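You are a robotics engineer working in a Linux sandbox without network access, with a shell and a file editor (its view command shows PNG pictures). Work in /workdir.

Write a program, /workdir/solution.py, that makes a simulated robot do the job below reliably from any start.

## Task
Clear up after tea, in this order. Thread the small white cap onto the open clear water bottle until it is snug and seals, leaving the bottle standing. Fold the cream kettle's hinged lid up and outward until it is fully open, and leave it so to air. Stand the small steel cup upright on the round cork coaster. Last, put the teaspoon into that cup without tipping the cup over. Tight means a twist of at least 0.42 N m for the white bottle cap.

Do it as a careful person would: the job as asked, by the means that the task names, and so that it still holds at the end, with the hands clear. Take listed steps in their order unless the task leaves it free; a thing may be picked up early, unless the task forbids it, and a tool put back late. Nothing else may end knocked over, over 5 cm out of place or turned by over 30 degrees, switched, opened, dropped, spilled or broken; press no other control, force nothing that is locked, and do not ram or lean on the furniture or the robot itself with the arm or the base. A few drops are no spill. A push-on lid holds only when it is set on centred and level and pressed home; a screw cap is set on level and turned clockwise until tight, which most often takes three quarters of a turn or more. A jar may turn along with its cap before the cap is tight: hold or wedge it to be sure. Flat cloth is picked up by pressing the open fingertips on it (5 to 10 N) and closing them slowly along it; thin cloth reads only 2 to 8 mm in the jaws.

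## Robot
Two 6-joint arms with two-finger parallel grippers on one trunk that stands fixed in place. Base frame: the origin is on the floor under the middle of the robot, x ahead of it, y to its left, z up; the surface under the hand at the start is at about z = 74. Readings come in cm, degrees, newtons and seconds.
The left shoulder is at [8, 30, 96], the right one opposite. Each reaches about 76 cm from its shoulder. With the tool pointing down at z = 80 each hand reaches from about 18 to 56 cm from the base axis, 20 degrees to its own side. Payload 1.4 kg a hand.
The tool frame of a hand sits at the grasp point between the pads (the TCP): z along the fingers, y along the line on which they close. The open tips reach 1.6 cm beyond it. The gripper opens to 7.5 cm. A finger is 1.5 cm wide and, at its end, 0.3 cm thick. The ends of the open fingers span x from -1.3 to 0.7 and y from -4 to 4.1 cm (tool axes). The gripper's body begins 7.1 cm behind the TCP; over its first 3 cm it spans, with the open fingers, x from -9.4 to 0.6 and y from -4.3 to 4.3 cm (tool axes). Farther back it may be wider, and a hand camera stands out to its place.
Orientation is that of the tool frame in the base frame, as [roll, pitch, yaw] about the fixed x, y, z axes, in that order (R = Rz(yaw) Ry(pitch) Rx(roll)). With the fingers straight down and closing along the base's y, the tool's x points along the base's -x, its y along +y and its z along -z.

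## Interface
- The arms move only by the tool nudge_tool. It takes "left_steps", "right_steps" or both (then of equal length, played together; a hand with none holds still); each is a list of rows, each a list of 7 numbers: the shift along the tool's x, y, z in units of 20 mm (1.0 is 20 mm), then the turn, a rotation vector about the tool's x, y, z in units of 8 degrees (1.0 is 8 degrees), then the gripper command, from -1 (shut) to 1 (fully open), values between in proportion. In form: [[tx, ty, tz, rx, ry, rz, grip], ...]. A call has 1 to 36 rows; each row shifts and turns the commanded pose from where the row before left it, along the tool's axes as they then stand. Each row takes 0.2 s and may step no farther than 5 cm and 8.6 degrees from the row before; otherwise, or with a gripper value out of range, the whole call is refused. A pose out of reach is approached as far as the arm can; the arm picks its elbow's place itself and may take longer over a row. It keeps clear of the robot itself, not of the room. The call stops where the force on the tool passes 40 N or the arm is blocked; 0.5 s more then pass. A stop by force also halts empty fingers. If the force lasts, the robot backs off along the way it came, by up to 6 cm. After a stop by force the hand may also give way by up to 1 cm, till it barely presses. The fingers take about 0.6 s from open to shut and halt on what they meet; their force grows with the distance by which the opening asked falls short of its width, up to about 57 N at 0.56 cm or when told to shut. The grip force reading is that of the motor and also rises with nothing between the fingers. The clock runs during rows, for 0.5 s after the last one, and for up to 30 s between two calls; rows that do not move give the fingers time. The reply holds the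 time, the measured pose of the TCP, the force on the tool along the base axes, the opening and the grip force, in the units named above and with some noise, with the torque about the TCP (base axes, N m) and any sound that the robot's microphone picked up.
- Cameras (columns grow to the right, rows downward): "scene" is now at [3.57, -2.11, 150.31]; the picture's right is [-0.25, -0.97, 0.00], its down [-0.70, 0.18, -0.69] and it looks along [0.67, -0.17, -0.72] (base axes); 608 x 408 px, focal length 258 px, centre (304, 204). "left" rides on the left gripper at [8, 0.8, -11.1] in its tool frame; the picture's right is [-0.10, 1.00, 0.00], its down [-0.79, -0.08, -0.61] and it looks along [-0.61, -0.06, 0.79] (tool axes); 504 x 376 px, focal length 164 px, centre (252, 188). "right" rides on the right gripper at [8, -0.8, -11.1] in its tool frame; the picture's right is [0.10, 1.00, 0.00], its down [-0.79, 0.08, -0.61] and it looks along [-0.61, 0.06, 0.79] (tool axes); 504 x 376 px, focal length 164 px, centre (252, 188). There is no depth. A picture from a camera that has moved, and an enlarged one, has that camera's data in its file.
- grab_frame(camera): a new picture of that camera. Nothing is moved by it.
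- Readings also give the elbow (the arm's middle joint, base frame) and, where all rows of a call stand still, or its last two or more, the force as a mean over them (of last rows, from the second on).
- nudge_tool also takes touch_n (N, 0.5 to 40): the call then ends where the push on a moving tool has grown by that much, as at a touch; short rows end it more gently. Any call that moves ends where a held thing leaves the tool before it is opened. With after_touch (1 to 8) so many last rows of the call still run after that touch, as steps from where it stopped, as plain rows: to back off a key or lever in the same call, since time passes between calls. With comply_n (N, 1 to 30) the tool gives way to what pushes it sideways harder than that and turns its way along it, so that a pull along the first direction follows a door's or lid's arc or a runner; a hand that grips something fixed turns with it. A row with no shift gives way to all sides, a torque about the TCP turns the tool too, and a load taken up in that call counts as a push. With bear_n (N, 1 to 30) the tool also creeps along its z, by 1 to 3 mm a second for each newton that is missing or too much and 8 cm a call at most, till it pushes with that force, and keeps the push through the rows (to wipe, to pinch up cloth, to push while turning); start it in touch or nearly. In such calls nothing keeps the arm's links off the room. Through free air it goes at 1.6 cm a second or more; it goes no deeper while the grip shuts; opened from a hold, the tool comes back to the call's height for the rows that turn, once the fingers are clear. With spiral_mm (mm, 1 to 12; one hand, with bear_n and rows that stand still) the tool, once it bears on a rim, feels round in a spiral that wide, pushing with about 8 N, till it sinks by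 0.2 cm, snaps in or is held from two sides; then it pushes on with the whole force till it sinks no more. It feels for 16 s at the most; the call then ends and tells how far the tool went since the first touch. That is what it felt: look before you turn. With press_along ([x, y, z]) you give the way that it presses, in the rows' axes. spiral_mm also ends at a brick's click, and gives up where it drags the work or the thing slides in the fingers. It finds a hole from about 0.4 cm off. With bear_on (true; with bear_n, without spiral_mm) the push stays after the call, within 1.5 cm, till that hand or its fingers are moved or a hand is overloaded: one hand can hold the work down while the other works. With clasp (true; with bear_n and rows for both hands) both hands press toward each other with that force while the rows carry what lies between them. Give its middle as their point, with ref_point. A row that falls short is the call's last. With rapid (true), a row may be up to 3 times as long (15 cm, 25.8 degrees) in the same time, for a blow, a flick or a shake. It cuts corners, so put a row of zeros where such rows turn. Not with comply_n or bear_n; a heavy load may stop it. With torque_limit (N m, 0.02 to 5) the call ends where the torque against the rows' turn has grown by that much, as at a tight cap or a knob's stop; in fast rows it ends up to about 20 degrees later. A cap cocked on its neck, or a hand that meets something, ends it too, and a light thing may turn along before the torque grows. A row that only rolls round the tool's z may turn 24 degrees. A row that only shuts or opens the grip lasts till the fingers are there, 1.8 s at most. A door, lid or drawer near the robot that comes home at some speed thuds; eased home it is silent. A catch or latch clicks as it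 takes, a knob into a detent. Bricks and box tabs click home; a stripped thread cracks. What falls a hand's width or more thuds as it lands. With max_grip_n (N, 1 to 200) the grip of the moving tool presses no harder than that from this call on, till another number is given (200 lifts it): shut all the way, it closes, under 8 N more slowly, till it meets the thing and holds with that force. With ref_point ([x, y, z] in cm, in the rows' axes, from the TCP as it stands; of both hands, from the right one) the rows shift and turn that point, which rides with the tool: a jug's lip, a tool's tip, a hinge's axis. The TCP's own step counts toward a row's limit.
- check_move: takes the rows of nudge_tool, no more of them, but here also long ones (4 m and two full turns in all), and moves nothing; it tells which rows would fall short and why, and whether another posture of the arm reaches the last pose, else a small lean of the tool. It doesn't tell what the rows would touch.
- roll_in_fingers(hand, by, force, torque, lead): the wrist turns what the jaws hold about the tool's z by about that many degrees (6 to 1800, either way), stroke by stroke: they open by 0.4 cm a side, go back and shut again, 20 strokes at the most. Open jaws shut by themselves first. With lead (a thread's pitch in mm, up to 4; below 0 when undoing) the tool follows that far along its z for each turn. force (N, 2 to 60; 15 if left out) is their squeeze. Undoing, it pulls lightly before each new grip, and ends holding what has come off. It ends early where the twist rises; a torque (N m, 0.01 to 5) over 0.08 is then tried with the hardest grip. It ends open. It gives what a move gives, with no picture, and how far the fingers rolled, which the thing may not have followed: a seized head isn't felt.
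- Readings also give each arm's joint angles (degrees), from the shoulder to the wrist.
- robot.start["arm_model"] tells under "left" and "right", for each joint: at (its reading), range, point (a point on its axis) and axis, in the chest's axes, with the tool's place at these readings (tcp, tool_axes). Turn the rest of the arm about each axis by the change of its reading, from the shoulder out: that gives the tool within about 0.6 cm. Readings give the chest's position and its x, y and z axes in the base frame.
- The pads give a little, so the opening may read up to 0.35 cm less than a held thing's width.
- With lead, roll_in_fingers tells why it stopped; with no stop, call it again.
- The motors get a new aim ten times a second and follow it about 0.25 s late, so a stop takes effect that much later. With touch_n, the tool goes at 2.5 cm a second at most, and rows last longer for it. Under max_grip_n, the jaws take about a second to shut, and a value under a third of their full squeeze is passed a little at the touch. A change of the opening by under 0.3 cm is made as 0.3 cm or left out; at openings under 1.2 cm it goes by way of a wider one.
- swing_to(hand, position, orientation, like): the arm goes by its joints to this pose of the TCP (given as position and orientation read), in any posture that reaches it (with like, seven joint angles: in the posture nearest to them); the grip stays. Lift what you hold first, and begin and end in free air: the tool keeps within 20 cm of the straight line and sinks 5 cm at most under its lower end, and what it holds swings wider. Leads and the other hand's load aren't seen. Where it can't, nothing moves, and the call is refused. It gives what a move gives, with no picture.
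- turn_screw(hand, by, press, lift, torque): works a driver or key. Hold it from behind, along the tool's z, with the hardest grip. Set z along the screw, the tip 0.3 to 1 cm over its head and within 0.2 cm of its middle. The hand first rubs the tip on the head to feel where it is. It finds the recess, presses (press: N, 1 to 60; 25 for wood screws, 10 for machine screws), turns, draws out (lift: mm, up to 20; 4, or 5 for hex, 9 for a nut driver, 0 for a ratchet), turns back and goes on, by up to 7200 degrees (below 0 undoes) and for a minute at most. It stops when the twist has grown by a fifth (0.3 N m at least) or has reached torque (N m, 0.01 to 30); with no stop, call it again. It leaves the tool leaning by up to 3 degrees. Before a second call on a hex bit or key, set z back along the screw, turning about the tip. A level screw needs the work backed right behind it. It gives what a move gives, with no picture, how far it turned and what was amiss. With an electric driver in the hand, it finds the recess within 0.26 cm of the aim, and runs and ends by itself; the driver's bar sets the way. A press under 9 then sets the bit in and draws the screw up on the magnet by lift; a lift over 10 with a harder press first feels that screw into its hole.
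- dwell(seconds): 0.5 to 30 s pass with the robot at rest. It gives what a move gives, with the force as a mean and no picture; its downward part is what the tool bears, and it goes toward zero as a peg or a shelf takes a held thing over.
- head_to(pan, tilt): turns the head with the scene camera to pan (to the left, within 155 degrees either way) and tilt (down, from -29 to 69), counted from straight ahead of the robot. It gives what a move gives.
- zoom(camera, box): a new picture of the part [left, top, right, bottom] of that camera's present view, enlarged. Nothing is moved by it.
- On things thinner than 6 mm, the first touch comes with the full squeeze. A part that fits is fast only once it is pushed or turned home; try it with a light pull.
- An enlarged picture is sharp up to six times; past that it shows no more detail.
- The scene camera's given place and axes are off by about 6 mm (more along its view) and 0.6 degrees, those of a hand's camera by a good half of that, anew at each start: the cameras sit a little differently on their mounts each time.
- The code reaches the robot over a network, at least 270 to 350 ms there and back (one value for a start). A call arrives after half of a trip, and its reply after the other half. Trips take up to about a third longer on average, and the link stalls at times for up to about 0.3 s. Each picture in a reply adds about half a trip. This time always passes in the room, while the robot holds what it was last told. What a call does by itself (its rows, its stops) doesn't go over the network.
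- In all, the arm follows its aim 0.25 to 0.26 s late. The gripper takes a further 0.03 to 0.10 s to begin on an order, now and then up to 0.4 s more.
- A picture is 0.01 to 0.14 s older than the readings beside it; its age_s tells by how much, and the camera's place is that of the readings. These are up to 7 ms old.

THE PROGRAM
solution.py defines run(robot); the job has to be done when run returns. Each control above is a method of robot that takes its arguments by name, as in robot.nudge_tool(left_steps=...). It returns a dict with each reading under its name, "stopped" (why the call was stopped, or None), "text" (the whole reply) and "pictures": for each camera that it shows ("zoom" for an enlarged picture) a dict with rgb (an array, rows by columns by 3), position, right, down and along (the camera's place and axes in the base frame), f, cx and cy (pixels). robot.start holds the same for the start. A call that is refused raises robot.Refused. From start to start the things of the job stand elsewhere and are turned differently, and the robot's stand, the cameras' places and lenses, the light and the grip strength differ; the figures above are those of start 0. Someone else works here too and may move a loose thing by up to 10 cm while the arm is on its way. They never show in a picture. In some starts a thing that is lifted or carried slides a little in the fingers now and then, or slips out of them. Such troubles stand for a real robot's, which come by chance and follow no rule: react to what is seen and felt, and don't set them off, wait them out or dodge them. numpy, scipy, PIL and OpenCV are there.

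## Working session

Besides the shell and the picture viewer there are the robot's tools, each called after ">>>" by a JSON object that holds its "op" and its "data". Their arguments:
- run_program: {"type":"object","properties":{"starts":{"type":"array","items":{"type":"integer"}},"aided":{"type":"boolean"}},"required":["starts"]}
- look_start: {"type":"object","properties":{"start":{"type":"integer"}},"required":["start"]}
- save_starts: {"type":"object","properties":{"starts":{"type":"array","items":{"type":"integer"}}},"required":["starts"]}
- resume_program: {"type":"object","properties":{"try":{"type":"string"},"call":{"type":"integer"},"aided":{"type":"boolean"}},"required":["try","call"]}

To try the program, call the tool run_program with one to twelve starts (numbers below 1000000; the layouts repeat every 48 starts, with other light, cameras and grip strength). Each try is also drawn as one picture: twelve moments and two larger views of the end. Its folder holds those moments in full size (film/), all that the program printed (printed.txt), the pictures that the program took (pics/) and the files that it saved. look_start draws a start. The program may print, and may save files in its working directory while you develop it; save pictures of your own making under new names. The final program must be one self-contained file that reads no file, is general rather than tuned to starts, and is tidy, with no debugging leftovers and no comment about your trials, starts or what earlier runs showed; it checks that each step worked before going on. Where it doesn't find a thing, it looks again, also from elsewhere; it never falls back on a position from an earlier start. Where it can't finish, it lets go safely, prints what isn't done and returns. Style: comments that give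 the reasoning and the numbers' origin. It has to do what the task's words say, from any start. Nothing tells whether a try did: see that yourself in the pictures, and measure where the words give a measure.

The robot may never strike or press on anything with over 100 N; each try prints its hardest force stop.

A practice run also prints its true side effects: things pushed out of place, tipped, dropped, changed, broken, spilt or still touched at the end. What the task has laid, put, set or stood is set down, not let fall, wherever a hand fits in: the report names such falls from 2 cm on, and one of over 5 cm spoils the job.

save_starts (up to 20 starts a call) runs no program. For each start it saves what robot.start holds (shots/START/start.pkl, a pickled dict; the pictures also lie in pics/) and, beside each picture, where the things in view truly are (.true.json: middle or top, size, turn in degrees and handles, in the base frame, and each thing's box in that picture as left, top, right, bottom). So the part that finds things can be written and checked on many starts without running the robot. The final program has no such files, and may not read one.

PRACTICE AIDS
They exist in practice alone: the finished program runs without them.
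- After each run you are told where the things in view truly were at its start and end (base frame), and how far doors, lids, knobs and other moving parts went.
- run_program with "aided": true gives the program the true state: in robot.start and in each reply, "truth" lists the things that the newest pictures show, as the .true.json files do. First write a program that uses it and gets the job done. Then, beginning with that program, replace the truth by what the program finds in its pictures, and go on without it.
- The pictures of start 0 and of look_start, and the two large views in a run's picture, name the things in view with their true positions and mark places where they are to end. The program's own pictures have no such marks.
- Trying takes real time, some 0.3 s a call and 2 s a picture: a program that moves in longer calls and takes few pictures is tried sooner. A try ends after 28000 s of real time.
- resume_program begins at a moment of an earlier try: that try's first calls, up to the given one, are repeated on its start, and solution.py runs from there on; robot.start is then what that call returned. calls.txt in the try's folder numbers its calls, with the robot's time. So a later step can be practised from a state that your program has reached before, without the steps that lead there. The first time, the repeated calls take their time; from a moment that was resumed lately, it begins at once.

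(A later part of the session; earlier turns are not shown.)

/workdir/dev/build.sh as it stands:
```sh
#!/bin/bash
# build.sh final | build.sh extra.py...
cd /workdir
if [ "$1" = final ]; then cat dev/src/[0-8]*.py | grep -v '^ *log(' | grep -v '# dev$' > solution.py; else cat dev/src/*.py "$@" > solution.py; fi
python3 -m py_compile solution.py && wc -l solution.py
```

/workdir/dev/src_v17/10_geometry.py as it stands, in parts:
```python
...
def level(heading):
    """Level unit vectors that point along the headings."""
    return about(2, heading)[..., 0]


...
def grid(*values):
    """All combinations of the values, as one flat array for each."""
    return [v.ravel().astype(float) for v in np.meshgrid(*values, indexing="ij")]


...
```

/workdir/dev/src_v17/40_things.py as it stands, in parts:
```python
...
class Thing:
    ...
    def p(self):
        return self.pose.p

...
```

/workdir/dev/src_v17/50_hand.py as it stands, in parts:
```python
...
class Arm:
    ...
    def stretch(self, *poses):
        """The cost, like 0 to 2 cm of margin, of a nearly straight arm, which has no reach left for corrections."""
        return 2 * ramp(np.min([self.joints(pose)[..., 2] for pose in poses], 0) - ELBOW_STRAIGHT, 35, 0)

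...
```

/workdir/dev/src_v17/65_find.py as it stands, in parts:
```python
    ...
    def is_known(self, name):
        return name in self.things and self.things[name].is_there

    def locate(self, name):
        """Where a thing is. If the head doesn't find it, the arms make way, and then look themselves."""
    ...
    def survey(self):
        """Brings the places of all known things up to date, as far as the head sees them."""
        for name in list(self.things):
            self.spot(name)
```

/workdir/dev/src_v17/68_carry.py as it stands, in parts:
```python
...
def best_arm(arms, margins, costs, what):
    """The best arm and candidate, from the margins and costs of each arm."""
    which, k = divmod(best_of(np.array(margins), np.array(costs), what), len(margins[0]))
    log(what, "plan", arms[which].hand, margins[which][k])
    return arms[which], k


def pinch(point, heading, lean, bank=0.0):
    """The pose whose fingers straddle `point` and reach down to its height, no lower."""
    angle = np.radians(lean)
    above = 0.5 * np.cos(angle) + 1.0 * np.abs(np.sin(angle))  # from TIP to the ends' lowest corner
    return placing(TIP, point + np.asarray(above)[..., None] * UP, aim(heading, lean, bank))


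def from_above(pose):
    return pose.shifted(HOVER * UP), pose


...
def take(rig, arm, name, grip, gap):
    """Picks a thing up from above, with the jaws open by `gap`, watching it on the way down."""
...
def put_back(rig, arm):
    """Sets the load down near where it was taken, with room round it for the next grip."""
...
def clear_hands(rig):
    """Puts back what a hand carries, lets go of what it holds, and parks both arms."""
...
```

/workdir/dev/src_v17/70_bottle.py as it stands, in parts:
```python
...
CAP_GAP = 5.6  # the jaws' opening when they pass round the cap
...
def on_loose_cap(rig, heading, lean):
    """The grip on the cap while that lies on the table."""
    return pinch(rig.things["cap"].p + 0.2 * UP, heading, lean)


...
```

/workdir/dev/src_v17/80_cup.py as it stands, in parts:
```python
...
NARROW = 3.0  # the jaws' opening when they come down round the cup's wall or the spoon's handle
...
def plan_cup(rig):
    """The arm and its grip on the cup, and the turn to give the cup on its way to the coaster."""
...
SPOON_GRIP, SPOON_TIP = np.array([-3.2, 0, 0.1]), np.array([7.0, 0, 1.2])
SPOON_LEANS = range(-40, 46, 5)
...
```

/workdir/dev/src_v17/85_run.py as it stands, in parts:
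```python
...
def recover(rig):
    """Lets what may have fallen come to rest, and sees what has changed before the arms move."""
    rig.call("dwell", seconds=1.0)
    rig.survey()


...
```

```bash
cd /workdir && cat dev/src/68_carry.py dev/src/70_bottle.py
```

```text
# ---------------------------------------------------------------------------- taking and carrying

TIP = np.array([-0.3, 0.0, 1.1])  # the middle of the pads' last centimetre, in tool axes
ROOMY = 8.0  # with so much room round it, a thing can be taken from any side
# The opening reads 4.2 on the cap, and 0.5 to 0.75 on the cup's wall and the spoon's handle.
WIDTHS = {"cap": (4.0, 4.5), "cup": (0.25, 1.3), "spoon": (0.25, 1.3)}
SQUEEZE = {"cap": 45, "cup": 25, "spoon": 25}  # N; the cap's has to bear its twist


def best_of(margin, cost, what, least=0.3):
    """The candidate with the best trade of margin (up to 2 cm) against cost."""
    score = np.where(margin > least, np.minimum(margin, 2.0) - cost, -np.inf)
    if not np.isfinite(score.max()):
        raise Setback(f"there is no safe way to {what}")
    return score.argmax()


def best_arm(arms, margins, costs, what):
    """The best arm and candidate, from the margins and costs of each arm."""
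    which, k = divmod(best_of(np.array(margins), np.array(costs), what), len(margins[0]))
    log(what, "plan", arms[which].hand, margins[which][k])
    return arms[which], k


def pinch(point, heading, lean, bank=0.0):
    """The pose whose fingers straddle `point` and reach down to its height, no lower."""
    angle = np.radians(lean)
    above = 0.5 * np.cos(angle) + 1.0 * np.abs(np.sin(angle))  # from TIP to the ends' lowest corner
    return placing(TIP, point + np.asarray(above)[..., None] * UP, aim(heading, lean, bank))


def from_above(pose):
    return pose.shifted(HOVER * UP), pose


def look_again(rig, name, cameras, **how):
    """The move, as a pose, that a thing has made since it was last seen, by the first camera that shows it.

    If it is missed, or has moved by more than a nudge, that calls for a new plan.
    """
    before, has_left = rig.things[name], False
    for camera in cameras:
        if camera != "scene":
            rig.sight(rig.arms[camera])
        now = rig.look(name, camera, **how)
        log("again", name, camera, before.p, now.p, now.fit, now.shown, tr(NAMES[name]))
        has_left = has_left or now.is_gone
        if now.is_there:
            rig.things[name], has_left = now, before.pose.distance(now.pose, per_degree=0.15) > 1.5
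            break
    if has_left:
        rig.spot(name, cameras[0])
        raise Setback(f"the {name} isn't where it was")
    return rig.things[name].pose @ before.pose.inverse()


def take(rig, arm, name, grip, gap):
    """Picks a thing up from above, with the jaws open by `gap`, watching it on the way down."""
    arm.jaws(gap)
    arm.travel(grip.shifted(HOVER * UP))
    grip = look_again(rig, name, [arm.hand, "scene"]) @ grip
    arm.reach(grip.shifted(2.6 * UP), within=0.2)  # the fingertips are just above even the cup's rim
    grip = look_again(rig, name, [arm.hand, "scene"]) @ grip
    arm.engaged = True
    arm.reach(grip, step=0.6)
    if name == "spoon":  # from 3 mm up, the jaws would ride over it; so their ends rest on the table, with some 3 N
        arm.slide(grip.shifted(-0.4 * UP), step=0.3)
    arm.jaws(0, SQUEEZE[name])
    if not WIDTHS[name][0] < arm.gap < WIDTHS[name][1]:
        raise Setback(f"the {name} isn't between the fingers")
    home = rig.things.pop(name).pose
    arm.load = Load(name, arm.pose.inverse() @ home, home, arm.gap)
    arm.load.held.p[1] = (grip.inverse() @ home).p[1]  # wherever the hand has got to, the jaws centre what they shut on
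    arm.slide(arm.pose.shifted(3 * UP), step=0.8)
    see_load(rig, arm)


def see_load(rig, arm):
    """Sees how the load has slid or swung between the pads, and notes that."""
    load, tool = arm.load, arm.pose
    pose = tool @ load.held
    x, y, z = tool.R.T
    swing = np.r_[np.radians(np.cross(y, pose.p - tool.at(TIP))), y]
    swing *= load.shape is not CAP  # its outline hardly shows a swing, and the neck will level it
    ways = np.array([0.5 * np.r_[x, 0, 0, 0], 0.15 * np.r_[y, 0, 0, 0], 0.5 * np.r_[z, 0, 0, 0], 5 * swing])
    view = rig.close_up(arm.hand, Thing(load.shape, pose).points(), 2.0)
    fits = [Thing(load.shape, pose.shifted(-drop * UP)).fitted(view, ways, 0.6, any_edge=True) for drop in (0, 0.8)]
    now = fits[1] if fits[1].fit > fits[0].fit + 0.1 else fits[0]
    log("in hand", load.name, arm.gap, [round(f.fit, 2) for f in fits], now.shown, load.held.error_to(tool.inverse() @ now.pose), now.p, tr(NAMES[load.name]))
    if now.fit > 0.75:
        load.held = tool.inverse() @ now.pose


def set_down(rig, arm, place):
    """Lowers the load from just above a place till it stands there, and lets go."""
    load = arm.load
    end = place @ load.held.inverse()
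    arm.reach(end.shifted(1.0 * UP))
    arm.slide(end.shifted(-0.4 * UP), step=0.3)  # the soft joints make some 4 N of the 4 mm
    arm.withdraw(min(arm.gap + 2.4, OPEN))
    rig.things[load.name] = Thing(load.shape, place)


def room_round(rig, name, places):
    """The gap between a thing at some places and the nearest other thing."""
    posts = [post for other, thing in rig.things.items() if other != name for post in thing.posts()]
    return np.min([gap_to_posts(places.at([x, 0, 0]), posts) - radius for x, radius, _ in SHAPES[name].posts], 0)


def put_back(rig, arm):
    """Sets the load down near where it was taken, with room round it for the next grip."""
    load = arm.load
    dx, dy = grid(range(-14, 15, 2), range(-14, 15, 2))
    places = Pose(load.home.p * [1, 1, 0] + np.column_stack([dx, dy, 0 * dx + TABLE]), about(2, 0 * dx) @ load.home.R)
    ends, room = places @ load.held.inverse(), room_round(rig, load.name, places)
    margin = np.minimum(room, arm.margin(ends.shifted(3 * UP), ends.backed(RETREAT)))
    # The share of charted wood round a place; its weight keeps the load some 6 cm from clutter and the table's edge.
    bare = sample(blur(rig.chart[1], 4 / CELL), (places.p - CHART[0, 0])[:, 1::-1] / CELL)
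    cost = 0.3 * np.hypot(dx, dy) + arm.stretch(ends) - np.minimum(room, ROOMY) - 20 * bare
    k = best_of(margin, cost, f"put the {load.name} back")
    log("put back", load.name, dx[k], dy[k], room[k], bare[k], margin[k])
    arm.travel(ends[k].shifted(3 * UP))
    see_load(rig, arm)
    set_down(rig, arm, places[k])


def bring_out(rig, name, grips, gap):
    """If a thing is hemmed in, takes it by the safest of some grips that wouldn't do for its job, and lays it clear."""
    if room_round(rig, name, rig.things[name].pose) < ROOMY - 2:
        arms = list(rig.arms.values())
        margin = [arm.margin(*from_above(grips), gap=gap, but=[name], touch=["table", "coaster"]) for arm in arms]
        cost = [arm.stretch(grips) + 3 * grips.R[:, 2, 2] for arm in arms]  # upright fingers are liked best
        arm, k = best_arm(arms, margin, cost, f"get at the {name}")
        take(rig, arm, name, grips[k], gap)
        put_back(rig, arm)


def clear_hands(rig):
    """Puts back what a hand carries, lets go of what it holds, and parks both arms."""
    for arm in rig.arms.values():
        if arm.load:
            put_back(rig, arm)
        if arm.engaged:
            arm.withdraw(min(arm.gap + 2.4, OPEN))
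    for arm in rig.arms.values():
        arm.park()


# ---------------------------------------------------------------------------- step 1: the cap

CAP_LEANS = np.arange(0, 56, 5.0)
CAP_GAP = 5.6  # the jaws' opening when they pass round the cap
NECK_SEARCH = [np.zeros(3), *0.45 * level([180, 0, 60, 240, 120, 300]), *0.8 * level([150, 330, 210, 30, 90, 270])]
CAP_TWIST = 0.72  # N m: the 0.42 that are asked, up to 0.15 of joint friction in the reading, and as much to spare


def on_cap(rig, heading, lean):
    """The left hand's grip on the cap while that is on the neck."""
    return pinch(rig.things["bottle"].p + CAP_SEAT * UP, heading, lean)


def on_loose_cap(rig, heading, lean):
    """The grip on the cap while that lies on the table."""
    return pinch(rig.things["cap"].p + 0.2 * UP, heading, lean)


def plan_sweeps(rig, holder):
    """For each of CAP_LEANS, the first and last heading of the left hand's widest sweep round the neck."""
    headings = np.arange(120, -150, -5.0)
    lean, heading = grid(CAP_LEANS, headings)
    poses = on_cap(rig, heading, lean)
    margin = rig.arms["left"].margin(poses.shifted(-0.3 * UP), poses.shifted(3.2 * UP),
                                     gap=CAP_GAP, but=["bottle", "cap"], other_arm=holder)
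    sweeps = np.zeros((len(CAP_LEANS), 2))
    for k, free in enumerate((margin > 0.5).reshape(len(CAP_LEANS), -1)):
        runs = np.flatnonzero(np.diff(np.r_[0, free, 0])).reshape(-1, 2)
        if len(runs):
            first, end = runs[np.diff(runs).argmax()]
            spare = max(0, end - first - 25) // 2  # 120 degrees are enough
            sweeps[k] = headings[first + spare], headings[end - 1 - spare]
    return sweeps


def plan_cap(rig, holder):
    """The cost of the best way to take the cap and turn it, and that way: heading, lean, first and last heading.

    The hand keeps its lean from the table to the neck, which keeps the cap level. A sweep has to
    exceed the 20 degrees or so by which the arm winds up against a tight cap.
    """
    heading, lean = grid(range(-120, 121, 10), CAP_LEANS)
    first, last = np.resize(plan_sweeps(rig, holder), (len(lean), 2)).T
    margin = 2.0 * (first - last >= 35)
    cost = 0.015 * lean + 100 / np.maximum(first - last, 1) + 0.002 * np.abs(heading)
    if rig.cap == "off":
        arm, grips = rig.arms["left"], on_loose_cap(rig, heading, lean)
        cost += 0.4 * arm.stretch(grips)
        taking = arm.margin(*from_above(grips), gap=6.5, but=["cap"], touch=["table"], other_arm=holder)
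        margin = np.minimum(margin, taking)
    cost = np.where(margin > 0.3, cost - margin, np.inf)
    return cost.min(), np.column_stack([heading, lean, first, last])[cost.argmin()]


def plan_hold(rig):
    """The right hand's grip on the bottle that leaves the left one the most room, and the left one's way.

    The hand lies nearly level: steeper, its body would meet the bottle. Its camera then hangs
    below it, which keeps the grip high, just under the bottle's shoulder.
    """
    arm = rig.arms["right"]
    heading, lean, spare = grid(range(-10, 130, 8), (79, 85, 91), (1.0, 1.8))
    height = 10.7 * np.sin(np.radians(lean)) - 11.9 * np.cos(np.radians(lean)) + spare
    grips = placing([-0.3, 0, 0.7], rig.things["bottle"].p + height[:, None] * UP, aim(heading, lean))
    margin = np.minimum.reduce([arm.margin(grips.shifted(-back * level(heading)), gap=OPEN, but=but)
                                for back, but in ((0, ["bottle"]), (3.5, ["bottle"]), (7, []))])
    cost, cap_ways = np.full(len(margin), np.inf), {}
    for k in np.flatnonzero(margin > 0.3):
        cost[k], cap_ways[k] = plan_cap(rig, arm.balls(arm.joints(grips[k]), gap=6.7))
    k = best_of(np.minimum(margin, 1.2), cost, "hold the bottle and cap it")
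    log("hold", heading[k], lean[k], height[k].round(1), margin[k].round(2), cost[k].round(2), "cap", cap_ways[k])
    return grips[k], cap_ways[k]


def hold_bottle(rig, grip):
    """Takes the bottle by its body where it stands, so that it can't turn with the cap.

    The open jaws pass it with 3 mm a side. The calibration is less sure than that for a level hand,
    so the last word on the grip is with the hand's own camera.
    """
    arm, ahead = rig.arms["right"], level(heading_of(grip.R))
    arm.jaws(OPEN)
    arm.travel(grip.shifted(-7 * ahead))
    grip = grip.shifted(look_again(rig, "bottle", ["scene"]).p)
    arm.reach(grip.shifted(-4 * ahead))
    rig.picture("right")
    axes = np.array([ahead, np.cross(UP, ahead), UP])
    ways = np.block([[axes * [[1], [1], [0.7]], 0 * axes], [0 * axes[:2], 1.5 * axes[:2]]])
    seen = max((rig.look("bottle", "right", ways=ways, reach=reach, any_edge=True) for reach in (0.4, 0.8)),
               key=lambda thing: thing.fit)
    log("hand sees bottle", axes @ (seen.pose.at(11 * UP) - rig.things["bottle"].pose.at(11 * UP)), turn_of(seen.pose.R @ rig.things["bottle"].pose.R.T), seen.fit, seen.shown, tr("water bottle"))
    if not seen.is_there and np.linalg.norm(look_again(rig, "bottle", ["scene"]).p) > 0.3:
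        raise Setback("the bottle isn't before the fingers")
    if seen.fit > 0.35:  # before a bright wall, one side of the clear bottle may not show
        grip = seen.pose @ rig.things["bottle"].pose.inverse() @ grip
        arm.reach(grip.shifted(-4 * ahead))
    arm.engaged = True
    arm.reach(grip, step=0.6, within=0.35)  # finer corrections would only roll the bottle along a finger
    arm.jaws(0, squeeze=HARDEST)  # the bottle is stiff, and under 35 N it would roll out at the cap's twist
    if arm.gap < 6.2:
        raise Setback("the bottle isn't between the fingers")
    # The grip shifts and tilts the bottle a little; it is the neck's place that counts from here on.
    now = rig.look("bottle", ways=np.diag([0.5, 0.5, 0, 1.0, 1.0, 0]))
    log("held bottle", rig.things["bottle"].p, now.pose.at([0, 0, BOTTLE_HEIGHT]), now.fit, now.shown, tr("water bottle"))
    if now.is_there and now.fit > 0.8:
        rig.things["bottle"].pose = Pose([*now.pose.at([0, 0, BOTTLE_HEIGHT])[:2], TABLE], np.eye(3))


def feel_onto_neck(arm, mouth, heading):
    """Sets the cap on the neck's mouth and circles it there under 3 N. True if it drops over the neck.

    Twisting it to and fro keeps it from sticking. That has to end soon after the drop, as a twist
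    back past the thread's start takes the bottle along.
    """
    def over(height, angle=0.0):
        aside = 0.3 * ramp(angle, 0, 90) * level(angle)
        return arm.load.upright(mouth + aside + height * UP, heading + 12 * (level(1.5 * angle)[0] - 1))

    def has_dropped():
        return arm.pose.at(arm.load.held.p)[2] < mouth[2] - 0.5

    arm.reach(over(0.5), within=0.15)
    arm.slide(over(-0.2), step=0.3)
    for end in range(60, 481, 60):
        arm.follow([arm.joints(over(-0.2, angle)) for angle in range(end - 45, end + 1, 15)], push=[0, 0, -3, 0, 0, 0])
        log("  ring", end, arm.pose.at(arm.load.held.p) - mouth)
        if has_dropped():
            break
    arm.slide(arm.load.upright(mouth - 1.3 * UP, heading_of(arm.pose.R)), step=0.3)
    log("seat", end, arm.pose.at(arm.load.held.p) - mouth)
    if has_dropped():
        return True
    arm.slide(over(1.3), step=0.6)
    return False


def set_cap_on(rig, heading, lean, first):
    """Brings the cap onto the neck. It has about 1 mm of play, less than the sight's error, so it has to be felt on.

    In circles wider than a few millimetres it only sticks to the rim; so it is lifted and tried a little aside.
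    """
    arm, mouth = rig.arms["left"], rig.things["bottle"].p + BOTTLE_HEIGHT * UP
    take(rig, arm, "cap", on_loose_cap(rig, heading, lean), 6.5)
    arm.travel(arm.load.upright(mouth + 2 * UP, first))
    see_load(rig, arm)
    if not any(feel_onto_neck(arm, mouth + offset, first) for offset in NECK_SEARCH):
        raise Setback("the cap doesn't go over the neck")
    arm.load, rig.cap, rig.cap_turn = None, "on", 0.0
    rig.things["bottle"].shape = CAPPED_BOTTLE
    arm.let_go(CAP_GAP)


def stroke(rig, lean, start, end):
    """Takes the cap at the heading `start` and turns it toward `end`. Returns the turn, and whether it got tight.

    The twist rises by up to 0.1 N m a degree once the cap is home, and from about 1.1 N m the cap would roll
    out of the fingers. So it is read after each piece of the stroke, and the pieces shrink as it nears its mark.
    """
    arm = rig.arms["left"]

    def sweep(start, end, step, up=0.0):
        headings = np.linspace(start, end, int(abs(end - start) / step) + 2)
        return arm.joints(on_cap(rig, headings, lean).shifted(up * UP))

    # The open hand goes back a little higher: a moving arm may sag by 1 cm, onto the bottle's shoulder.
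    arm.glide(sweep(heading_of(arm.pose.R), start, 6, up=1.2))
    arm.reach(on_cap(rig, start, lean).shifted(0.15 * UP))  # coming down, the joints run that much over
    arm.jaws(0, SQUEEZE["cap"])
    if arm.gap < WIDTHS["cap"][0]:
        rig.cap = "off" if arm.gap > 3.0 else "on"  # the jaws are on the bare neck, or have missed the bottle
        raise Setback("the cap isn't between the fingers")
    way, heading, twist = np.sign(end - start), start, 0.0
    push = [0, 0, -3, 0, 0, 0] if way < 0 else None  # 3 N help the thread to take
    while (end - heading) * way > 1 and twist < CAP_TWIST + 0.15 * (way > 0):
        piece = way * min(max((CAP_TWIST + 0.2 - twist) / 0.1, 2), abs(end - heading))
        if arm.follow(sweep(heading, heading + piece, 3)[1:], push=push):
            raise Setback("the left hand lost its hold on the cap")
        heading, twist = heading + piece, -way * arm.torque[2]
    turn = abs(wrap(heading_of(arm.pose.R) - start))
    log("stroke", way, turn, twist, arm.pose.p - on_cap(rig, heading_of(arm.pose.R), lean).p, arm.gap, tr("water bottle", "white bottle cap"))
    arm.let_go(CAP_GAP)
    return turn, twist >= CAP_TWIST


def tighten(rig, lean, first, last):
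    """Turns the cap clockwise till it is tight. One high twist may be a snag, so the next grip has to meet it, too."""
    was_tight = False
    while rig.cap_turn < 900:
        # A high twist pulls the right hand round toward the sweep's start, so the next grip keeps away from there.
        turn, is_tight = stroke(rig, lean, min(first, last + 60) if was_tight else first, last)
        if is_tight and was_tight and turn < 35:
            return
        rig.cap_turn, was_tight = rig.cap_turn + turn, is_tight
    rig.cap_turn = 0.0
    raise Setback("the cap turns without getting tight")


def cap_bottle(rig):
    """The right hand holds the bottle; the left one sets the cap on and screws it tight."""
    arm = rig.arms["left"]
    rig.locate("bottle")
    if rig.cap == "off":
        try:
            rig.locate("cap")
        except Setback:
            rig.cap = "on"  # having slipped, it may lie on the neck; the fingers will tell
            raise
    try:
        grip, (heading, lean, first, last) = plan_hold(rig)
    except Setback:
        if rig.cap == "off":
            bring_out(rig, "cap", on_loose_cap(rig, *grid(range(-180, 180, 5), range(-30, 56, 5))), CAP_GAP)
        raise
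    hold_bottle(rig, grip)
    if rig.cap == "off":
        set_cap_on(rig, heading, lean, first)
    else:
        arm.jaws(CAP_GAP)
        arm.travel(on_cap(rig, first, lean).shifted(3.2 * UP))
        arm.engaged = True
    # The thread is some 450 degrees long. A cap that jams much sooner may sit cocked, and is started anew.
    tighten(rig, lean, first, last)
    if rig.cap_turn < 400:
        for _ in range(int(rig.cap_turn / (first - last)) + 2):
            stroke(rig, lean, last, first)
        rig.cap_turn = 0.0
        tighten(rig, lean, first, last)
    rig.cap = "tight"
    arm.withdraw()


def is_capped(rig):
    """The cap was felt to be tight, and the bottle is seen standing."""
    return rig.cap == "tight" and rig.locate("bottle").is_there
```

```bash
cd /workdir && cat dev/src/75_kettle.py dev/src/80_cup.py dev/src/85_run.py
```

```text
# ---------------------------------------------------------------------------- step 2: the kettle

LID_OPEN, LID_AJAR = 82.0, 28.0
RIM = 19.6  # the height of the spout's rim
LID_PLATE = np.maximum(ring(5.7, 0, -6.2), [-10.5, -9, 0])  # in the lid's frame: a disc with a straight front edge
LOWER_FACE, TIP_TOP = np.array([0.65, 0, 0.3]), np.array([-0.8, 0, 1.6])  # on the shut fingers, in tool axes


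def lid_frame(kettle, angle):
    """The lid's frame, with its origin on the hinge."""
    return kettle.pose @ Pose(HINGE, about(1, angle))


def on_knob(kettle, heading, lean, angle=0.0):
    """The grip on the knob at a lid angle. The knob pivots between the pads, so the hand keeps its lean."""
    lid = lid_frame(kettle, angle)
    return placing([-0.5, 0, 0.3], lid.at(KNOB - HINGE + 0.1 * UP), lid.R @ aim(heading, lean) @ about(1, -angle))


def on_spout(kettle, side, heading, lean):
    """Shut fingers that lie across the rim of the spout's left or right wall, clear of the lid."""
    return kettle.pose @ placing(LOWER_FACE, [-6.9, 1.7 * side, RIM], aim(heading, lean))


def under_lid(kettle, side, heading, lean, depth):
    """Shut fingers that reach in over the rim, `depth` past the lid's front edge."""
    return kettle.pose @ placing(TIP_TOP, [-3.6, 2.6 * side, RIM + 2.3] + depth * level(heading), aim(heading, lean))


def on_underside(kettle, heading, lean, angle):
    """Shut fingertips on the lid's underside at a lid angle; off its middle line, they would swivel the kettle."""
    return placing(TIP_TOP, lid_frame(kettle, angle).at([-7.0, 0, -1.05]), kettle.pose.R @ aim(heading, lean))


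def short_of(pose):
    """Where a hand waits, clear of the kettle, before it moves in."""
    return pose.backed(4).shifted(1.5 * UP)


def plan_lid(rig):
    """The hand that works the lid, its helper, and a heading and lean for each of their four parts.

    Each part is checked with its ways in and out: a level hand's camera hangs lower than the bottle's cap.
    """
    kettle = rig.things["kettle"]
    arm = min(rig.arms.values(), key=lambda arm: np.linalg.norm(kettle.p - ARM_BASE[arm.hand]))
    helper, side = rig.arms[OTHER[arm.hand]], SIDE[arm.hand]
    far = (np.full((1, 3), 1e3), np.zeros(1))  # stands for another arm that is out of the way

    def choose(who, what, poses, gap, other_arm, liked, costs, least_lean=58):
        """The best heading (counted toward the hand's inner side) and lean; `costs` are per degree from `liked`."""
        inward, lean = grid(range(-20, 76, 5), range(least_lean, 92, 4))
        heading = -SIDE[who.hand] * inward
        way = poses(heading, lean)
        margin = who.margin(*way, gap=gap, touch=["kettle"], other_arm=other_arm)
        k = best_of(margin, np.abs(np.column_stack([inward, lean]) - liked) @ costs + who.stretch(*way), what)
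        log(what, who.hand, heading[k], lean[k], margin[k].round(2))
        return heading[k], lean[k]

    def lifting(*how):
        shut, raised = (on_knob(kettle, *how, angle) for angle in (0, LID_AJAR))
        return [short_of(shut), shut, raised, raised.backed(RETREAT)]

    def pressing(*how):
        spout = on_spout(kettle, -side, *how)
        return [short_of(spout), spout]

    def propping(*how):
        before, under = (under_lid(kettle, -side, *how, depth) for depth in (-2.5, 2))
        turning = [on_spout(kettle, -side, *press).toward(before, share) for share in np.linspace(0.2, 1, 5)]
        return turning + [under, under.backed(RETREAT)]

    def pushing(*how):
        before, under = (under_lid(kettle, side, *how, depth) for depth in (-3.5, 2))
        half, full = (on_underside(kettle, *how, angle) for angle in (45, 90))
        return [before.shifted(HOVER * UP), before, under, half, full, full.backed(RETREAT)]

    knob = choose(arm, "take the knob", lifting, 5.0, far, (35, 70), (0.02, 0.03))
    low, high = (arm.balls(arm.joints(on_knob(kettle, *knob, angle)), gap=2.3) for angle in (0, LID_AJAR))
    press = choose(helper, "hold the kettle down", pressing, 0.0, low, (45, 78), (0.01, 0.02))
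    prop = choose(helper, "prop the lid", propping, 0.0, high, (40, 86), (0.01, 0.03))
    push = choose(arm, "push the lid up", pushing, 0.0, far, (25, 82), (0.01, 0.03), least_lean=78)
    return arm, helper, knob, press, prop, push


def tug_lid(arm, helper, knob, spout):
    """Frees the lid from its catch, which may take more than the kettle weighs: the helper holds the kettle down.

    The arm is a soft spring out here, and a steady pull would fling it up when the catch gives.
    So it tugs, a little harder each time, and falls back to 3 N. True if the lid came up.
    With the kettle's own 15 N, a press of 17 N outweighs any catch; much more would count as a blocked arm.
    """
    q, helper_q = arm.joints(knob), helper.joints(spout)
    height, press = arm.pose.p[2], 0.0

    def press_with(force):
        steps = int(abs(force - press) / 1.5) + 2
        if helper.send([helper.pushing(helper_q, -f * UP) for f in np.linspace(press, force, steps)[1:]]):
            raise Setback("the kettle can't be held down")
        return force

    for pull in np.arange(6, 33, 2.0):
        press = press_with(min(0.8 * pull, 17.0))
        tug = np.r_[np.linspace(3, pull, 5)[1:], np.linspace(pull, 3, 4)[1:]]
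        stopped = arm.send([arm.pushing(q, f * UP) for f in tug], rapid=True)
        log("tug", pull, arm.pose.p[2] - height, arm.gap, stopped)
        if stopped or arm.gap < 1.5:
            raise Setback("the knob slipped from the fingers")
        if arm.pose.p[2] > height + 1.8:
            break
    press_with(0.0)
    helper.slide(spout.shifted(0.8 * UP))
    return arm.pose.p[2] > height + 1.0


def lift_lid(rig, arm, helper, knob, press, prop):
    """Lifts the lid by its knob till the helper's fingers fit under it, and leaves it lying on them."""
    side = SIDE[arm.hand]
    grip = on_knob(rig.things["kettle"], *knob)
    arm.jaws(5.0)
    arm.travel(short_of(grip))
    look_again(rig, "kettle", ["scene"], ways=SHIFTED)  # the hand hides the handle, which shows the turn
    kettle = rig.things["kettle"]
    grip, spout = on_knob(kettle, *knob), on_spout(kettle, -side, *press)
    arm.engaged = True
    arm.reach(grip, step=0.6, within=0.25)
    arm.jaws(0, squeeze=HARDEST)
    if not 1.7 < arm.gap < 2.8:
        raise Setback("the knob isn't between the fingers")
    helper.jaws(0)
    helper.travel(short_of(spout))
    helper.engaged = True
    helper.reach(spout.shifted(0.6 * UP), step=0.6, within=0.25)
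    if not tug_lid(arm, helper, grip, spout):
        raise Setback("the kettle's lid doesn't give")
    arm.slide(*[on_knob(kettle, *knob, angle) for angle in (20, 24, LID_AJAR)], step=0.6)
    helper.reach(under_lid(kettle, -side, *prop, -2.5), within=0.3)
    helper.slide(under_lid(kettle, -side, *prop, 2), step=0.6)
    arm.withdraw(5.0)


def see_lid(rig):
    """The lid's angle, by the dark plate that the head sees above a raised lid's hinge; 0 if there is none."""
    kettle = rig.locate("kettle")
    view = rig.close_up("scene", kettle.pose.at(lathe((8, 18), (8, 32))))
    angles, turns = grid(range(62, 92, 2), range(-14, 15, 2))  # the work may have turned the kettle a little
    lids = [lid_frame(kettle, angle).swung(kettle.p, about(2, turn)) for angle, turn in zip(angles, turns)]
    scores = [darkness(view, lid.at(LID_PLATE), 0.3, 0.6) for lid in lids]
    log("lid", angles[np.argmax(scores)], max(scores), tr("kettle", "kettle lid"))
    return angles[np.argmax(scores)] * (max(scores) > 0.55)  # a raised lid scores about 0.9, a shut one 0.3


def open_kettle(rig):
    """One hand lifts the lid by its knob, the other props it, and the first pushes it up from below.

    The hand can't follow the knob all the way: it ends up behind the lid, out of reach. Short of
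    about 70 degrees the lid would fall shut again.
    """
    rig.spot("kettle")
    is_shut = see_lid(rig) == 0
    arm, helper, knob, press, prop, push = plan_lid(rig)
    if is_shut:
        lift_lid(rig, arm, helper, knob, press, prop)
    kettle, side = rig.things["kettle"], SIDE[arm.hand]
    kettle.shape = OPEN_KETTLE
    before, under = (under_lid(kettle, side, *push, depth) for depth in (-3.5, 2))
    arm.jaws(0)
    arm.travel(before.shifted(HOVER * UP), step=1.5)
    arm.reach(before)
    arm.engaged = True
    arm.slide(under, step=0.6)
    if is_shut:
        helper.withdraw()
    # The 5 degrees past the lid's stop are taken up by the soft joints.
    arm.slide(*[on_underside(kettle, *push, angle) for angle in np.linspace(40, LID_OPEN + 5, 12)], step=0.6)
    arm.withdraw()


def is_open(rig):
    seen_open = see_lid(rig) >= LID_OPEN - 6  # the sight is good to some 3 degrees
    rig.things["kettle"].shape = OPEN_KETTLE if seen_open else KETTLE
    return seen_open


# ---------------------------------------------------------------------------- step 3: the cup

WALL_RADIUS, WALL_FLARE = 3.55, 5.0  # of the cup's wall, 2 cm under its rim
NARROW = 3.0  # the jaws' opening when they come down round the cup's wall or the spoon's handle


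def on_wall(place, heading, lean, side):
    """The grip on the left or right wall of a cup that stands at `place`; the jaws don't span the whole cup.

    They reach 2.2 cm down the wall. So that the cup doesn't swing round, the middle of all that touches it
    has to lie at its side: that is 0.6 cm before the ends of upright pads, and 0.4 cm behind those of leaning ones.
    """
    aside = WALL_RADIUS * side[:, None] * level(heading + 90)
    ahead = (ramp(lean, 0, 30) - 0.6)[:, None] * level(heading)
    return pinch(place + aside + ahead + (CUP_HEIGHT - 2.2) * UP, heading, lean, -side * WALL_FLARE)


def plan_cup(rig):
    """The arm and its grip on the cup, and the turn to give the cup on its way to the coaster."""
    cup, goal = rig.things["cup"].p, rig.things["coaster"].p + COASTER_HEIGHT * UP
    heading, lean, side, turn = grid(range(-120, 121, 15), range(0, 46, 5), (-1, 1), range(-90, 91, 15))
    grips, ends = on_wall(cup, heading, lean, side), on_wall(goal, heading + turn, lean, side)
    arms = list(rig.arms.values())
    way = (*from_above(grips), *from_above(ends), ends.backed(RETREAT))
    margin = [arm.margin(*way, gap=NARROW, but=["cup"]) for arm in arms]
    cost = [arm.stretch(grips, ends) + 0.03 * lean + 0.003 * (np.abs(turn) + np.abs(heading)) for arm in arms]
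    arm, k = best_arm(arms, margin, cost, "take the cup to the coaster")
    log("cup plan", arm.hand, heading[k], lean[k], side[k], turn[k])
    return arm, grips[k], turn[k]


def stand_cup(rig):
    """Carries the cup by its wall, a few centimetres over the table, and sets it on the coaster's middle."""
    has_spoon = is_in_cup(rig)  # if the cup is pushed off later on, the handle is in the way and rides along
    arm, grip, turn = plan_cup(rig)
    take(rig, arm, "cup", grip, NARROW)
    if has_spoon:
        del rig.things["spoon"]
    goal = Pose(rig.things["coaster"].p + COASTER_HEIGHT * UP, about(2, turn) @ arm.load.home.R)
    arm.travel((goal @ arm.load.held.inverse()).shifted(3 * UP))
    goal = goal.shifted(look_again(rig, "coaster", [arm.hand, "scene"]).p)
    see_load(rig, arm)
    set_down(rig, arm, goal)
    rig.spot("cup", arm.hand)


def is_on_coaster(rig):
    """The cup's rim is seen level, and its foot (3.1 in radius) lies well within the coaster (5.0)."""
    return np.linalg.norm((rig.locate("cup").p - rig.locate("coaster").p)[:2]) < 1.5


# ---------------------------------------------------------------------------- step 4: the spoon

SPOON_GRIP, SPOON_TIP = np.array([-3.2, 0, 0.1]), np.array([7.0, 0, 1.2])
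SPOON_LEANS = range(-40, 46, 5)
SPOON_SLOPE = 44.0  # a little steeper than it comes to rest, from the bottom's corner over the rim
# At rest it slopes by 40 degrees, and only its handle shows. The origin is under the middle of the cup.
SPOON_AT_REST = placing([0, 0, 0.7], [-2.95, 0, 4.85], about(1, 40))
SPOON_HANDLE = [SPOON.pieces[0], mirrored([-4, 0.42, 0.6], [-0.8, 0.32, 0.9])]
LEANING_SPOON = Shape("other", [SPOON_AT_REST.at(piece) for piece in SPOON_HANDLE],
                      [(-5.0, 1.5, 7.5), (-7.5, 1.5, 9.6)], is_round=False, any_edge=True)


def into_cup(cup, heading):
    """The spoon's way, bowl first: above the cup, within its rim, and 1 cm short of resting there.

    It must not touch while it is held: by its edges, it would snap round in the pads and kick the cup.
    """
    R = about(2, heading) @ about(1, SPOON_SLOPE)
    return [placing(SPOON_TIP, cup.p + ahead * level(heading) + up * UP, R)
            for ahead, up in ((0.5, 1.4 + HOVER), (0.5, 3.4), (2.0, 1.4))]


def handle_room(rig, heading):
    """The room for the handle's end, which comes down 9.5 cm from the cup's middle, and for the head's sight of it."""
    end = rig.things["cup"].p + 9.5 * (UP - level(heading))
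    to_head = rig.whole["scene"].pose.p - end
    posts = [post for thing in rig.things.values() for post in thing.posts()]
    return np.min([gap_to_posts(end + share * to_head, posts) for share in np.linspace(0, 0.25, 6)], 0) - 1.0


def plan_spoon(rig):
    """The arm and its grip across the spoon's handle, and the heading that the spoon gets in the cup."""
    spoon, cup = rig.things["spoon"], rig.things["cup"]
    about_face, lean, heading = grid((0, 180), SPOON_LEANS, range(-180, 180, 15))
    on_handle = pinch(SPOON_GRIP, about_face, lean)
    grips, above, inside, ends = (pose @ on_handle for pose in (spoon.pose, *into_cup(cup, heading)))
    ways = (from_above(grips), "coaster"), ((above, inside, ends, ends.backed(RETREAT)), "cup")
    arms = list(rig.arms.values())
    margin = [np.min([arm.margin(*way, gap=NARROW, but=["spoon"], touch=["table", near]) for way, near in ways]
                     + [handle_room(rig, heading)], 0) for arm in arms]
    cost = [arm.stretch(grips, ends) + 0.003 * np.abs(arm.joints(grips) - arm.joints(ends)).max(-1)
            + 0.03 * np.abs(lean) for arm in arms]
    arm, k = best_arm(arms, margin, cost, "take the spoon to the cup")
    log("spoon plan", arm.hand, about_face[k], lean[k], heading[k])
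    return arm, grips[k], heading[k]


def put_spoon(rig):
    """Lowers the spoon over the middle of the cup and lays it against the rim, so that it has no way to fall."""
    spoon = rig.locate("spoon")
    try:
        arm, grip, heading = plan_spoon(rig)
    except Setback:
        along, about_face, lean = grid((-2.3, 0, 2.2, 4.4), (0, 180), SPOON_LEANS)  # from the handle's end to its neck
        bring_out(rig, "spoon", spoon.pose @ pinch(SPOON_GRIP + along[:, None] * level(0), about_face, lean), NARROW)
        raise
    take(rig, arm, "spoon", grip, NARROW)
    arm.travel(into_cup(rig.things["cup"], heading)[0] @ arm.load.held.inverse())
    look_again(rig, "cup", [arm.hand, "scene"])
    see_load(rig, arm)
    _, inside, end = (pose @ arm.load.held.inverse() for pose in into_cup(rig.things["cup"], heading))
    arm.reach(inside, step=0.8, within=0.2)
    arm.slide(end, step=0.3)
    arm.withdraw(2.5)
    rig.things["spoon"] = Thing(LEANING_SPOON, Pose(rig.things["cup"].p, about(2, heading)))


def is_in_cup(rig):
    """The spoon's handle is seen leaning out over the cup's rim, on whichever side."""
    cup, spoon = rig.locate("cup"), rig.things.get("spoon")
    if rig.is_known("spoon") and spoon.shape is SPOON and spoon.shown > 0.8:
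        return False
    view = rig.close_up("scene", cup.pose.at(lathe((9, 4), (9, 11))))

    def score(handle):
        points, normals = outline(view, handle.pieces(), 0.25)
        return handle.fit * sample(view.colours["other"], view.project(points - 0.25 * normals)).mean()

    guesses = [Thing(LEANING_SPOON, Pose(cup.p, about(2, heading))) for heading in range(0, 360, 5)]
    handle = max((guess.fitted(view, np.diag([0.8, 0.8, 0.3, 3, 3, 10]), 0.6) for guess in guesses), key=score)
    log("handle", bearing(handle.pose.R[:, 0]), score(handle), handle.shown, tr("teaspoon"))
    is_seen = score(handle) > 0.83  # a handle scores about 0.95, other edges up to 0.75
    if is_seen:
        rig.things["spoon"] = handle
    elif spoon and spoon.shape is LEANING_SPOON:
        del rig.things["spoon"]
    return is_seen


# ---------------------------------------------------------------------------- the job

Step = namedtuple("Step", "name do holds")
STEPS = (Step("screw the cap onto the bottle", cap_bottle, is_capped),
         Step("open the kettle's lid", open_kettle, is_open),
         Step("stand the cup on the coaster", stand_cup, is_on_coaster),
         Step("put the spoon into the cup", put_spoon, is_in_cup))
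ROUNDS = 16  # one for each step, one for the last check, and the rest for setbacks


def get_bearings(rig):
    """Calibrates and finds all things, as they are in the way of the steps that don't need them."""
    rig.calibrate()
    for name in SHAPES:
        with suppress(Setback):
            rig.locate(name)


def recover(rig):
    """Lets what may have fallen come to rest, and sees what has changed before the arms move."""
    rig.call("dwell", seconds=1.0)
    rig.survey()


def give_up(rig):
    """Clears the hands. A load that can't be put back is lowered till it meets something."""
    with suppress(Setback):
        clear_hands(rig)
    for arm in rig.arms.values():
        with suppress(Setback):
            if arm.load:
                arm.slide(arm.pose.shifted((TABLE - arm.pose.p[2]) * UP), step=0.5, touch_n=10)
            if arm.engaged:
                arm.withdraw(min(arm.gap + 2.4, OPEN))


def run(robot):
    """In each round the hands are cleared, the steps are checked in order, and the first that doesn't hold is done."""
    rig = Rig(robot)
    to_do, troubled = STEPS, False
    for rounds_left in reversed(range(ROUNDS)):
        try:
            if not rig.things:
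                get_bearings(rig)
            elif troubled:
                recover(rig)
            troubled = False
            clear_hands(rig)
            rig.survey()
            to_do = list(STEPS)
            while to_do and to_do[0].holds(rig):
                to_do.pop(0)
            if not to_do:
                print("All is done.")
                return
            if rounds_left:
                log("STEP", to_do[0].name)
                to_do[0].do(rig)
        except Setback as setback:
            print(f"Setback: {setback}.")
            log("SETBACK", setback)
            troubled = True
    give_up(rig)
    print(f"Not done: {'; '.join(step.name for step in to_do)}.")
```

```bash
cd /workdir && cat dev/x60.py dev/src/90_debug.py dev/sum.sh; ls runs | tail -5; df -h . | tail -1
```

```text
# resume after step 2: the cap is tight
_gb = get_bearings
def get_bearings(rig):
    rig.calibrate()
    for name in ("kettle", "bottle", "coaster", "cup", "spoon"):
        with suppress(Setback): rig.locate(name)
    rig.cap = "tight"; rig.things["bottle"].shape = CAPPED_BOTTLE; rig.things["kettle"].shape = OPEN_KETTLE
STEPS = STEPS[3:]
_run2 = run
def run(robot):
    pics = {c: robot.grab_frame(camera=c)["pictures"][c] for c in SIDE}
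    s = dict(robot.dwell(seconds=0.5)); s["pictures"] = pics; robot.start = s
    _run2(robot)

# ---- dev only
import pickle as _pk, time as _time
_LOG = open('log.txt', 'w'); _REC = []; _TRUTH = {}; _STATE = {'n': 0, 'rig': None}
np.set_printoptions(suppress=True, linewidth=170, precision=2)
def log(*a): print(*[round(float(x), 2) if isinstance(x, (float, np.floating)) else x for x in a], file=_LOG, flush=True)
_call, _picture, _init = Rig.call, Rig.picture, Rig.__init__
def _dinit(self, robot):
    _STATE['rig'] = self
    for t in robot.start.get('truth', []): _TRUTH[t['name']] = t
    _init(self, robot)
def _dcall(self, name, **k):
    r = _call(self, name, **k); _STATE['n'] += 1
    for t in r.get('truth', []): _TRUTH[t['name']] = t
    if 'left_position' in r:
        for h in ('left', 'right'):
            if h + '_steps' in k or k.get('hand') == h:
                extra = '|'.join(l for l in r['text'].split('\n') if not l.startswith(('left_', 'right_', 'chest', 'head', 'time', 'left joints', 'right joints')))
                P = self.arms[h].pose
                log(f"  #{_STATE['n']} {r['time_s']} {h[0]} n={len(k.get(h + '_steps', []))}", P.p, 'F', r[h + '_force'], 'T', r[h + '_ft_torque'], 'g', r[h + '_finger_gap'], r[h + '_finger_force'], {a: b for a, b in k.items() if not a.endswith('_steps')} or '', extra[:330])
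    return r
def _dpicture(self, camera, box=None):
    v = _picture(self, camera, box)
    import sys
    fr = sys._getframe(1); names = []
    while fr and len(names) < 6: names.append(fr.f_code.co_name); fr = fr.f_back
    _close()
    _REC.append(dict(n=_STATE['n'], cam=camera, view=v, by=names, truth=dict(_TRUTH), zoom=box is not None,
                     arms={h: (a.pose.p, a.pose.R, a.gap, a.q) for h, a in self.arms.items()}))
    return v
def _close():
    if _REC and 'view' in _REC[-1]:
        d = _REC[-1]; v = d.pop('view')
        d.update(f=v.f, centre=v.centre, pose=(v.pose.p, v.pose.R), given=(v.given.p, v.given.R), wood=v.wood_tint, seen=cv2.imencode('.png', np.uint8(v.seen))[1])
Rig.call, Rig.picture, Rig.__init__ = _dcall, _dpicture, _dinit
_fitted=Thing.fitted
def _dfitted(self,v,*a,**k):
    t=_fitted(self,v,*a,**k); d=_REC[-1]
    if d.get('view') is v and t.fit > d.get('fit', -1) + 0.1:
        p,n,o,_=t.edges(v,0.25,k.get('any_edge',False) or t.shape.any_edge); d['draw']=(v.project(p),v.project((p+n*o[:,None])[o<9])); d['note']=f'{t.fit:.2f} {t.shown:.2f}'; d['thing']=(t.p,t.pose.R); d['fit']=t.fit; d['guess']=(self.p,self.pose.R)
        d['name']=[n for n,s in SHAPES.items() if s is t.shape or (n=='kettle' and t.shape in (OPEN_KETTLE,KETTLE)) or (n=='spoon' and t.shape is LEANING_SPOON) or (n=='bottle' and t.shape is CAPPED_BOTTLE)][0]
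    return t
Thing.fitted=_dfitted
def dump():
    _close(); rig = _STATE['rig']
    _pk.dump(dict(rec=_REC, errors={h: a.errors for h, a in rig.arms.items()}, head=rig.head_error, chart=rig.chart and [np.float16(c) for c in rig.chart]), open('rec.pkl', 'wb'))
def tr(*names): return ' '.join(f"{n}:{_TRUTH[n]['centre']} y{_TRUTH[n].get('yaw')} t{_TRUTH[n].get('tilt')}" for n in names if n in _TRUTH)
NAMES={'kettle':'kettle','bottle':'water bottle','coaster':'coaster','cup':'steel cup','spoon':'teaspoon','cap':'white bottle cap'}
_run = run
def run(robot):
    try: _run(robot)
    finally: dump()
#!/bin/bash
# sum.sh RUNPREFIX : one compact block per start
for d in /workdir/runs/$1*; do f=$d/log.txt; echo "== $(basename $d)"
grep -h "^hold\|^cap \|^hand sees\|^seat" $f | sed 's/water bottle:.*//' | tr '\n' '|' | tr -s ' '; echo
grep -h "^stroke" $f | awk '{printf "%s/%s ", $3*-$2, $4}'; grep -h "^tug" $f | tail -1 | cut -c1-30 | tr '\n' ' '; grep -h "^lid" $f | awk '{printf "L%s/%s ", $2, $3}'; echo
grep -h "^SETBACK\|plan " $f | tr '\n' '|' | cut -c1-700; echo
done
081_start605
081_start616
081_start622
082_start603
083_start603
/dev/vda        252G  3.0G   79G   4% /
```

```bash
cd /workdir && cat > dev/x61.py <<'EOF'
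# force the lay-clear path for each carried thing, then the whole job
_gb = get_bearings
def _forced(rig, name, grips, gap):
    arms = list(rig.arms.values())
    margin = [arm.margin(*from_above(grips), gap=gap, but=[name], touch=["table", "coaster"]) for arm in arms]
    cost = [arm.stretch(grips) + 3 * grips.R[:, 2, 2] for arm in arms]
    arm, k = best_arm(arms, margin, cost, f"get at the {name}")
    log("FORCED before", name, tr(NAMES[name]))
    take(rig, arm, name, grips[k], gap)
    put_back(rig, arm)
    log("FORCED aimed", name, rig.things[name].p)
    clear_hands(rig); rig.survey()
    log("FORCED after", name, rig.things[name].p, rig.is_known(name), tr(NAMES[name]))
def get_bearings(rig):
    _gb(rig)
    n = int(abs(rig.things["kettle"].p[1]) * 10) % 3
    for along in [(-2.3, 4.4), (2.2, -2.3), (4.4, 2.2)][n]:
        try:
            al, about_face, lean = grid((along,), (0, 180), SPOON_LEANS)
            log("FORCED along", along)
            _forced(rig, "spoon", rig.locate("spoon").pose @ pinch(SPOON_GRIP + al[:, None] * level(0), about_face, lean), NARROW)
        except Setback as s:
            log("FORCED SETBACK", s); recover(rig); clear_hands(rig)
    try:
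        lean = (-20, 25, 45)[n]
        log("FORCED lean", lean)
        _forced(rig, "cap", on_loose_cap(rig, *grid(range(-180, 180, 5), (lean,))), CAP_GAP)
    except Setback as s:
        log("FORCED SETBACK", s); recover(rig); clear_hands(rig)
    try:
        arm, grip, turn = plan_cup(rig)
        log("FORCED before cup", tr("steel cup"))
        take(rig, arm, "cup", grip, NARROW); put_back(rig, arm); clear_hands(rig); rig.survey()
        log("FORCED after cup", tr("steel cup"))
    except Setback as s:
        log("FORCED SETBACK", s); recover(rig); clear_hands(rig)
EOF
dev/build.sh dev/x61.py
```

```text
1997 solution.py
```

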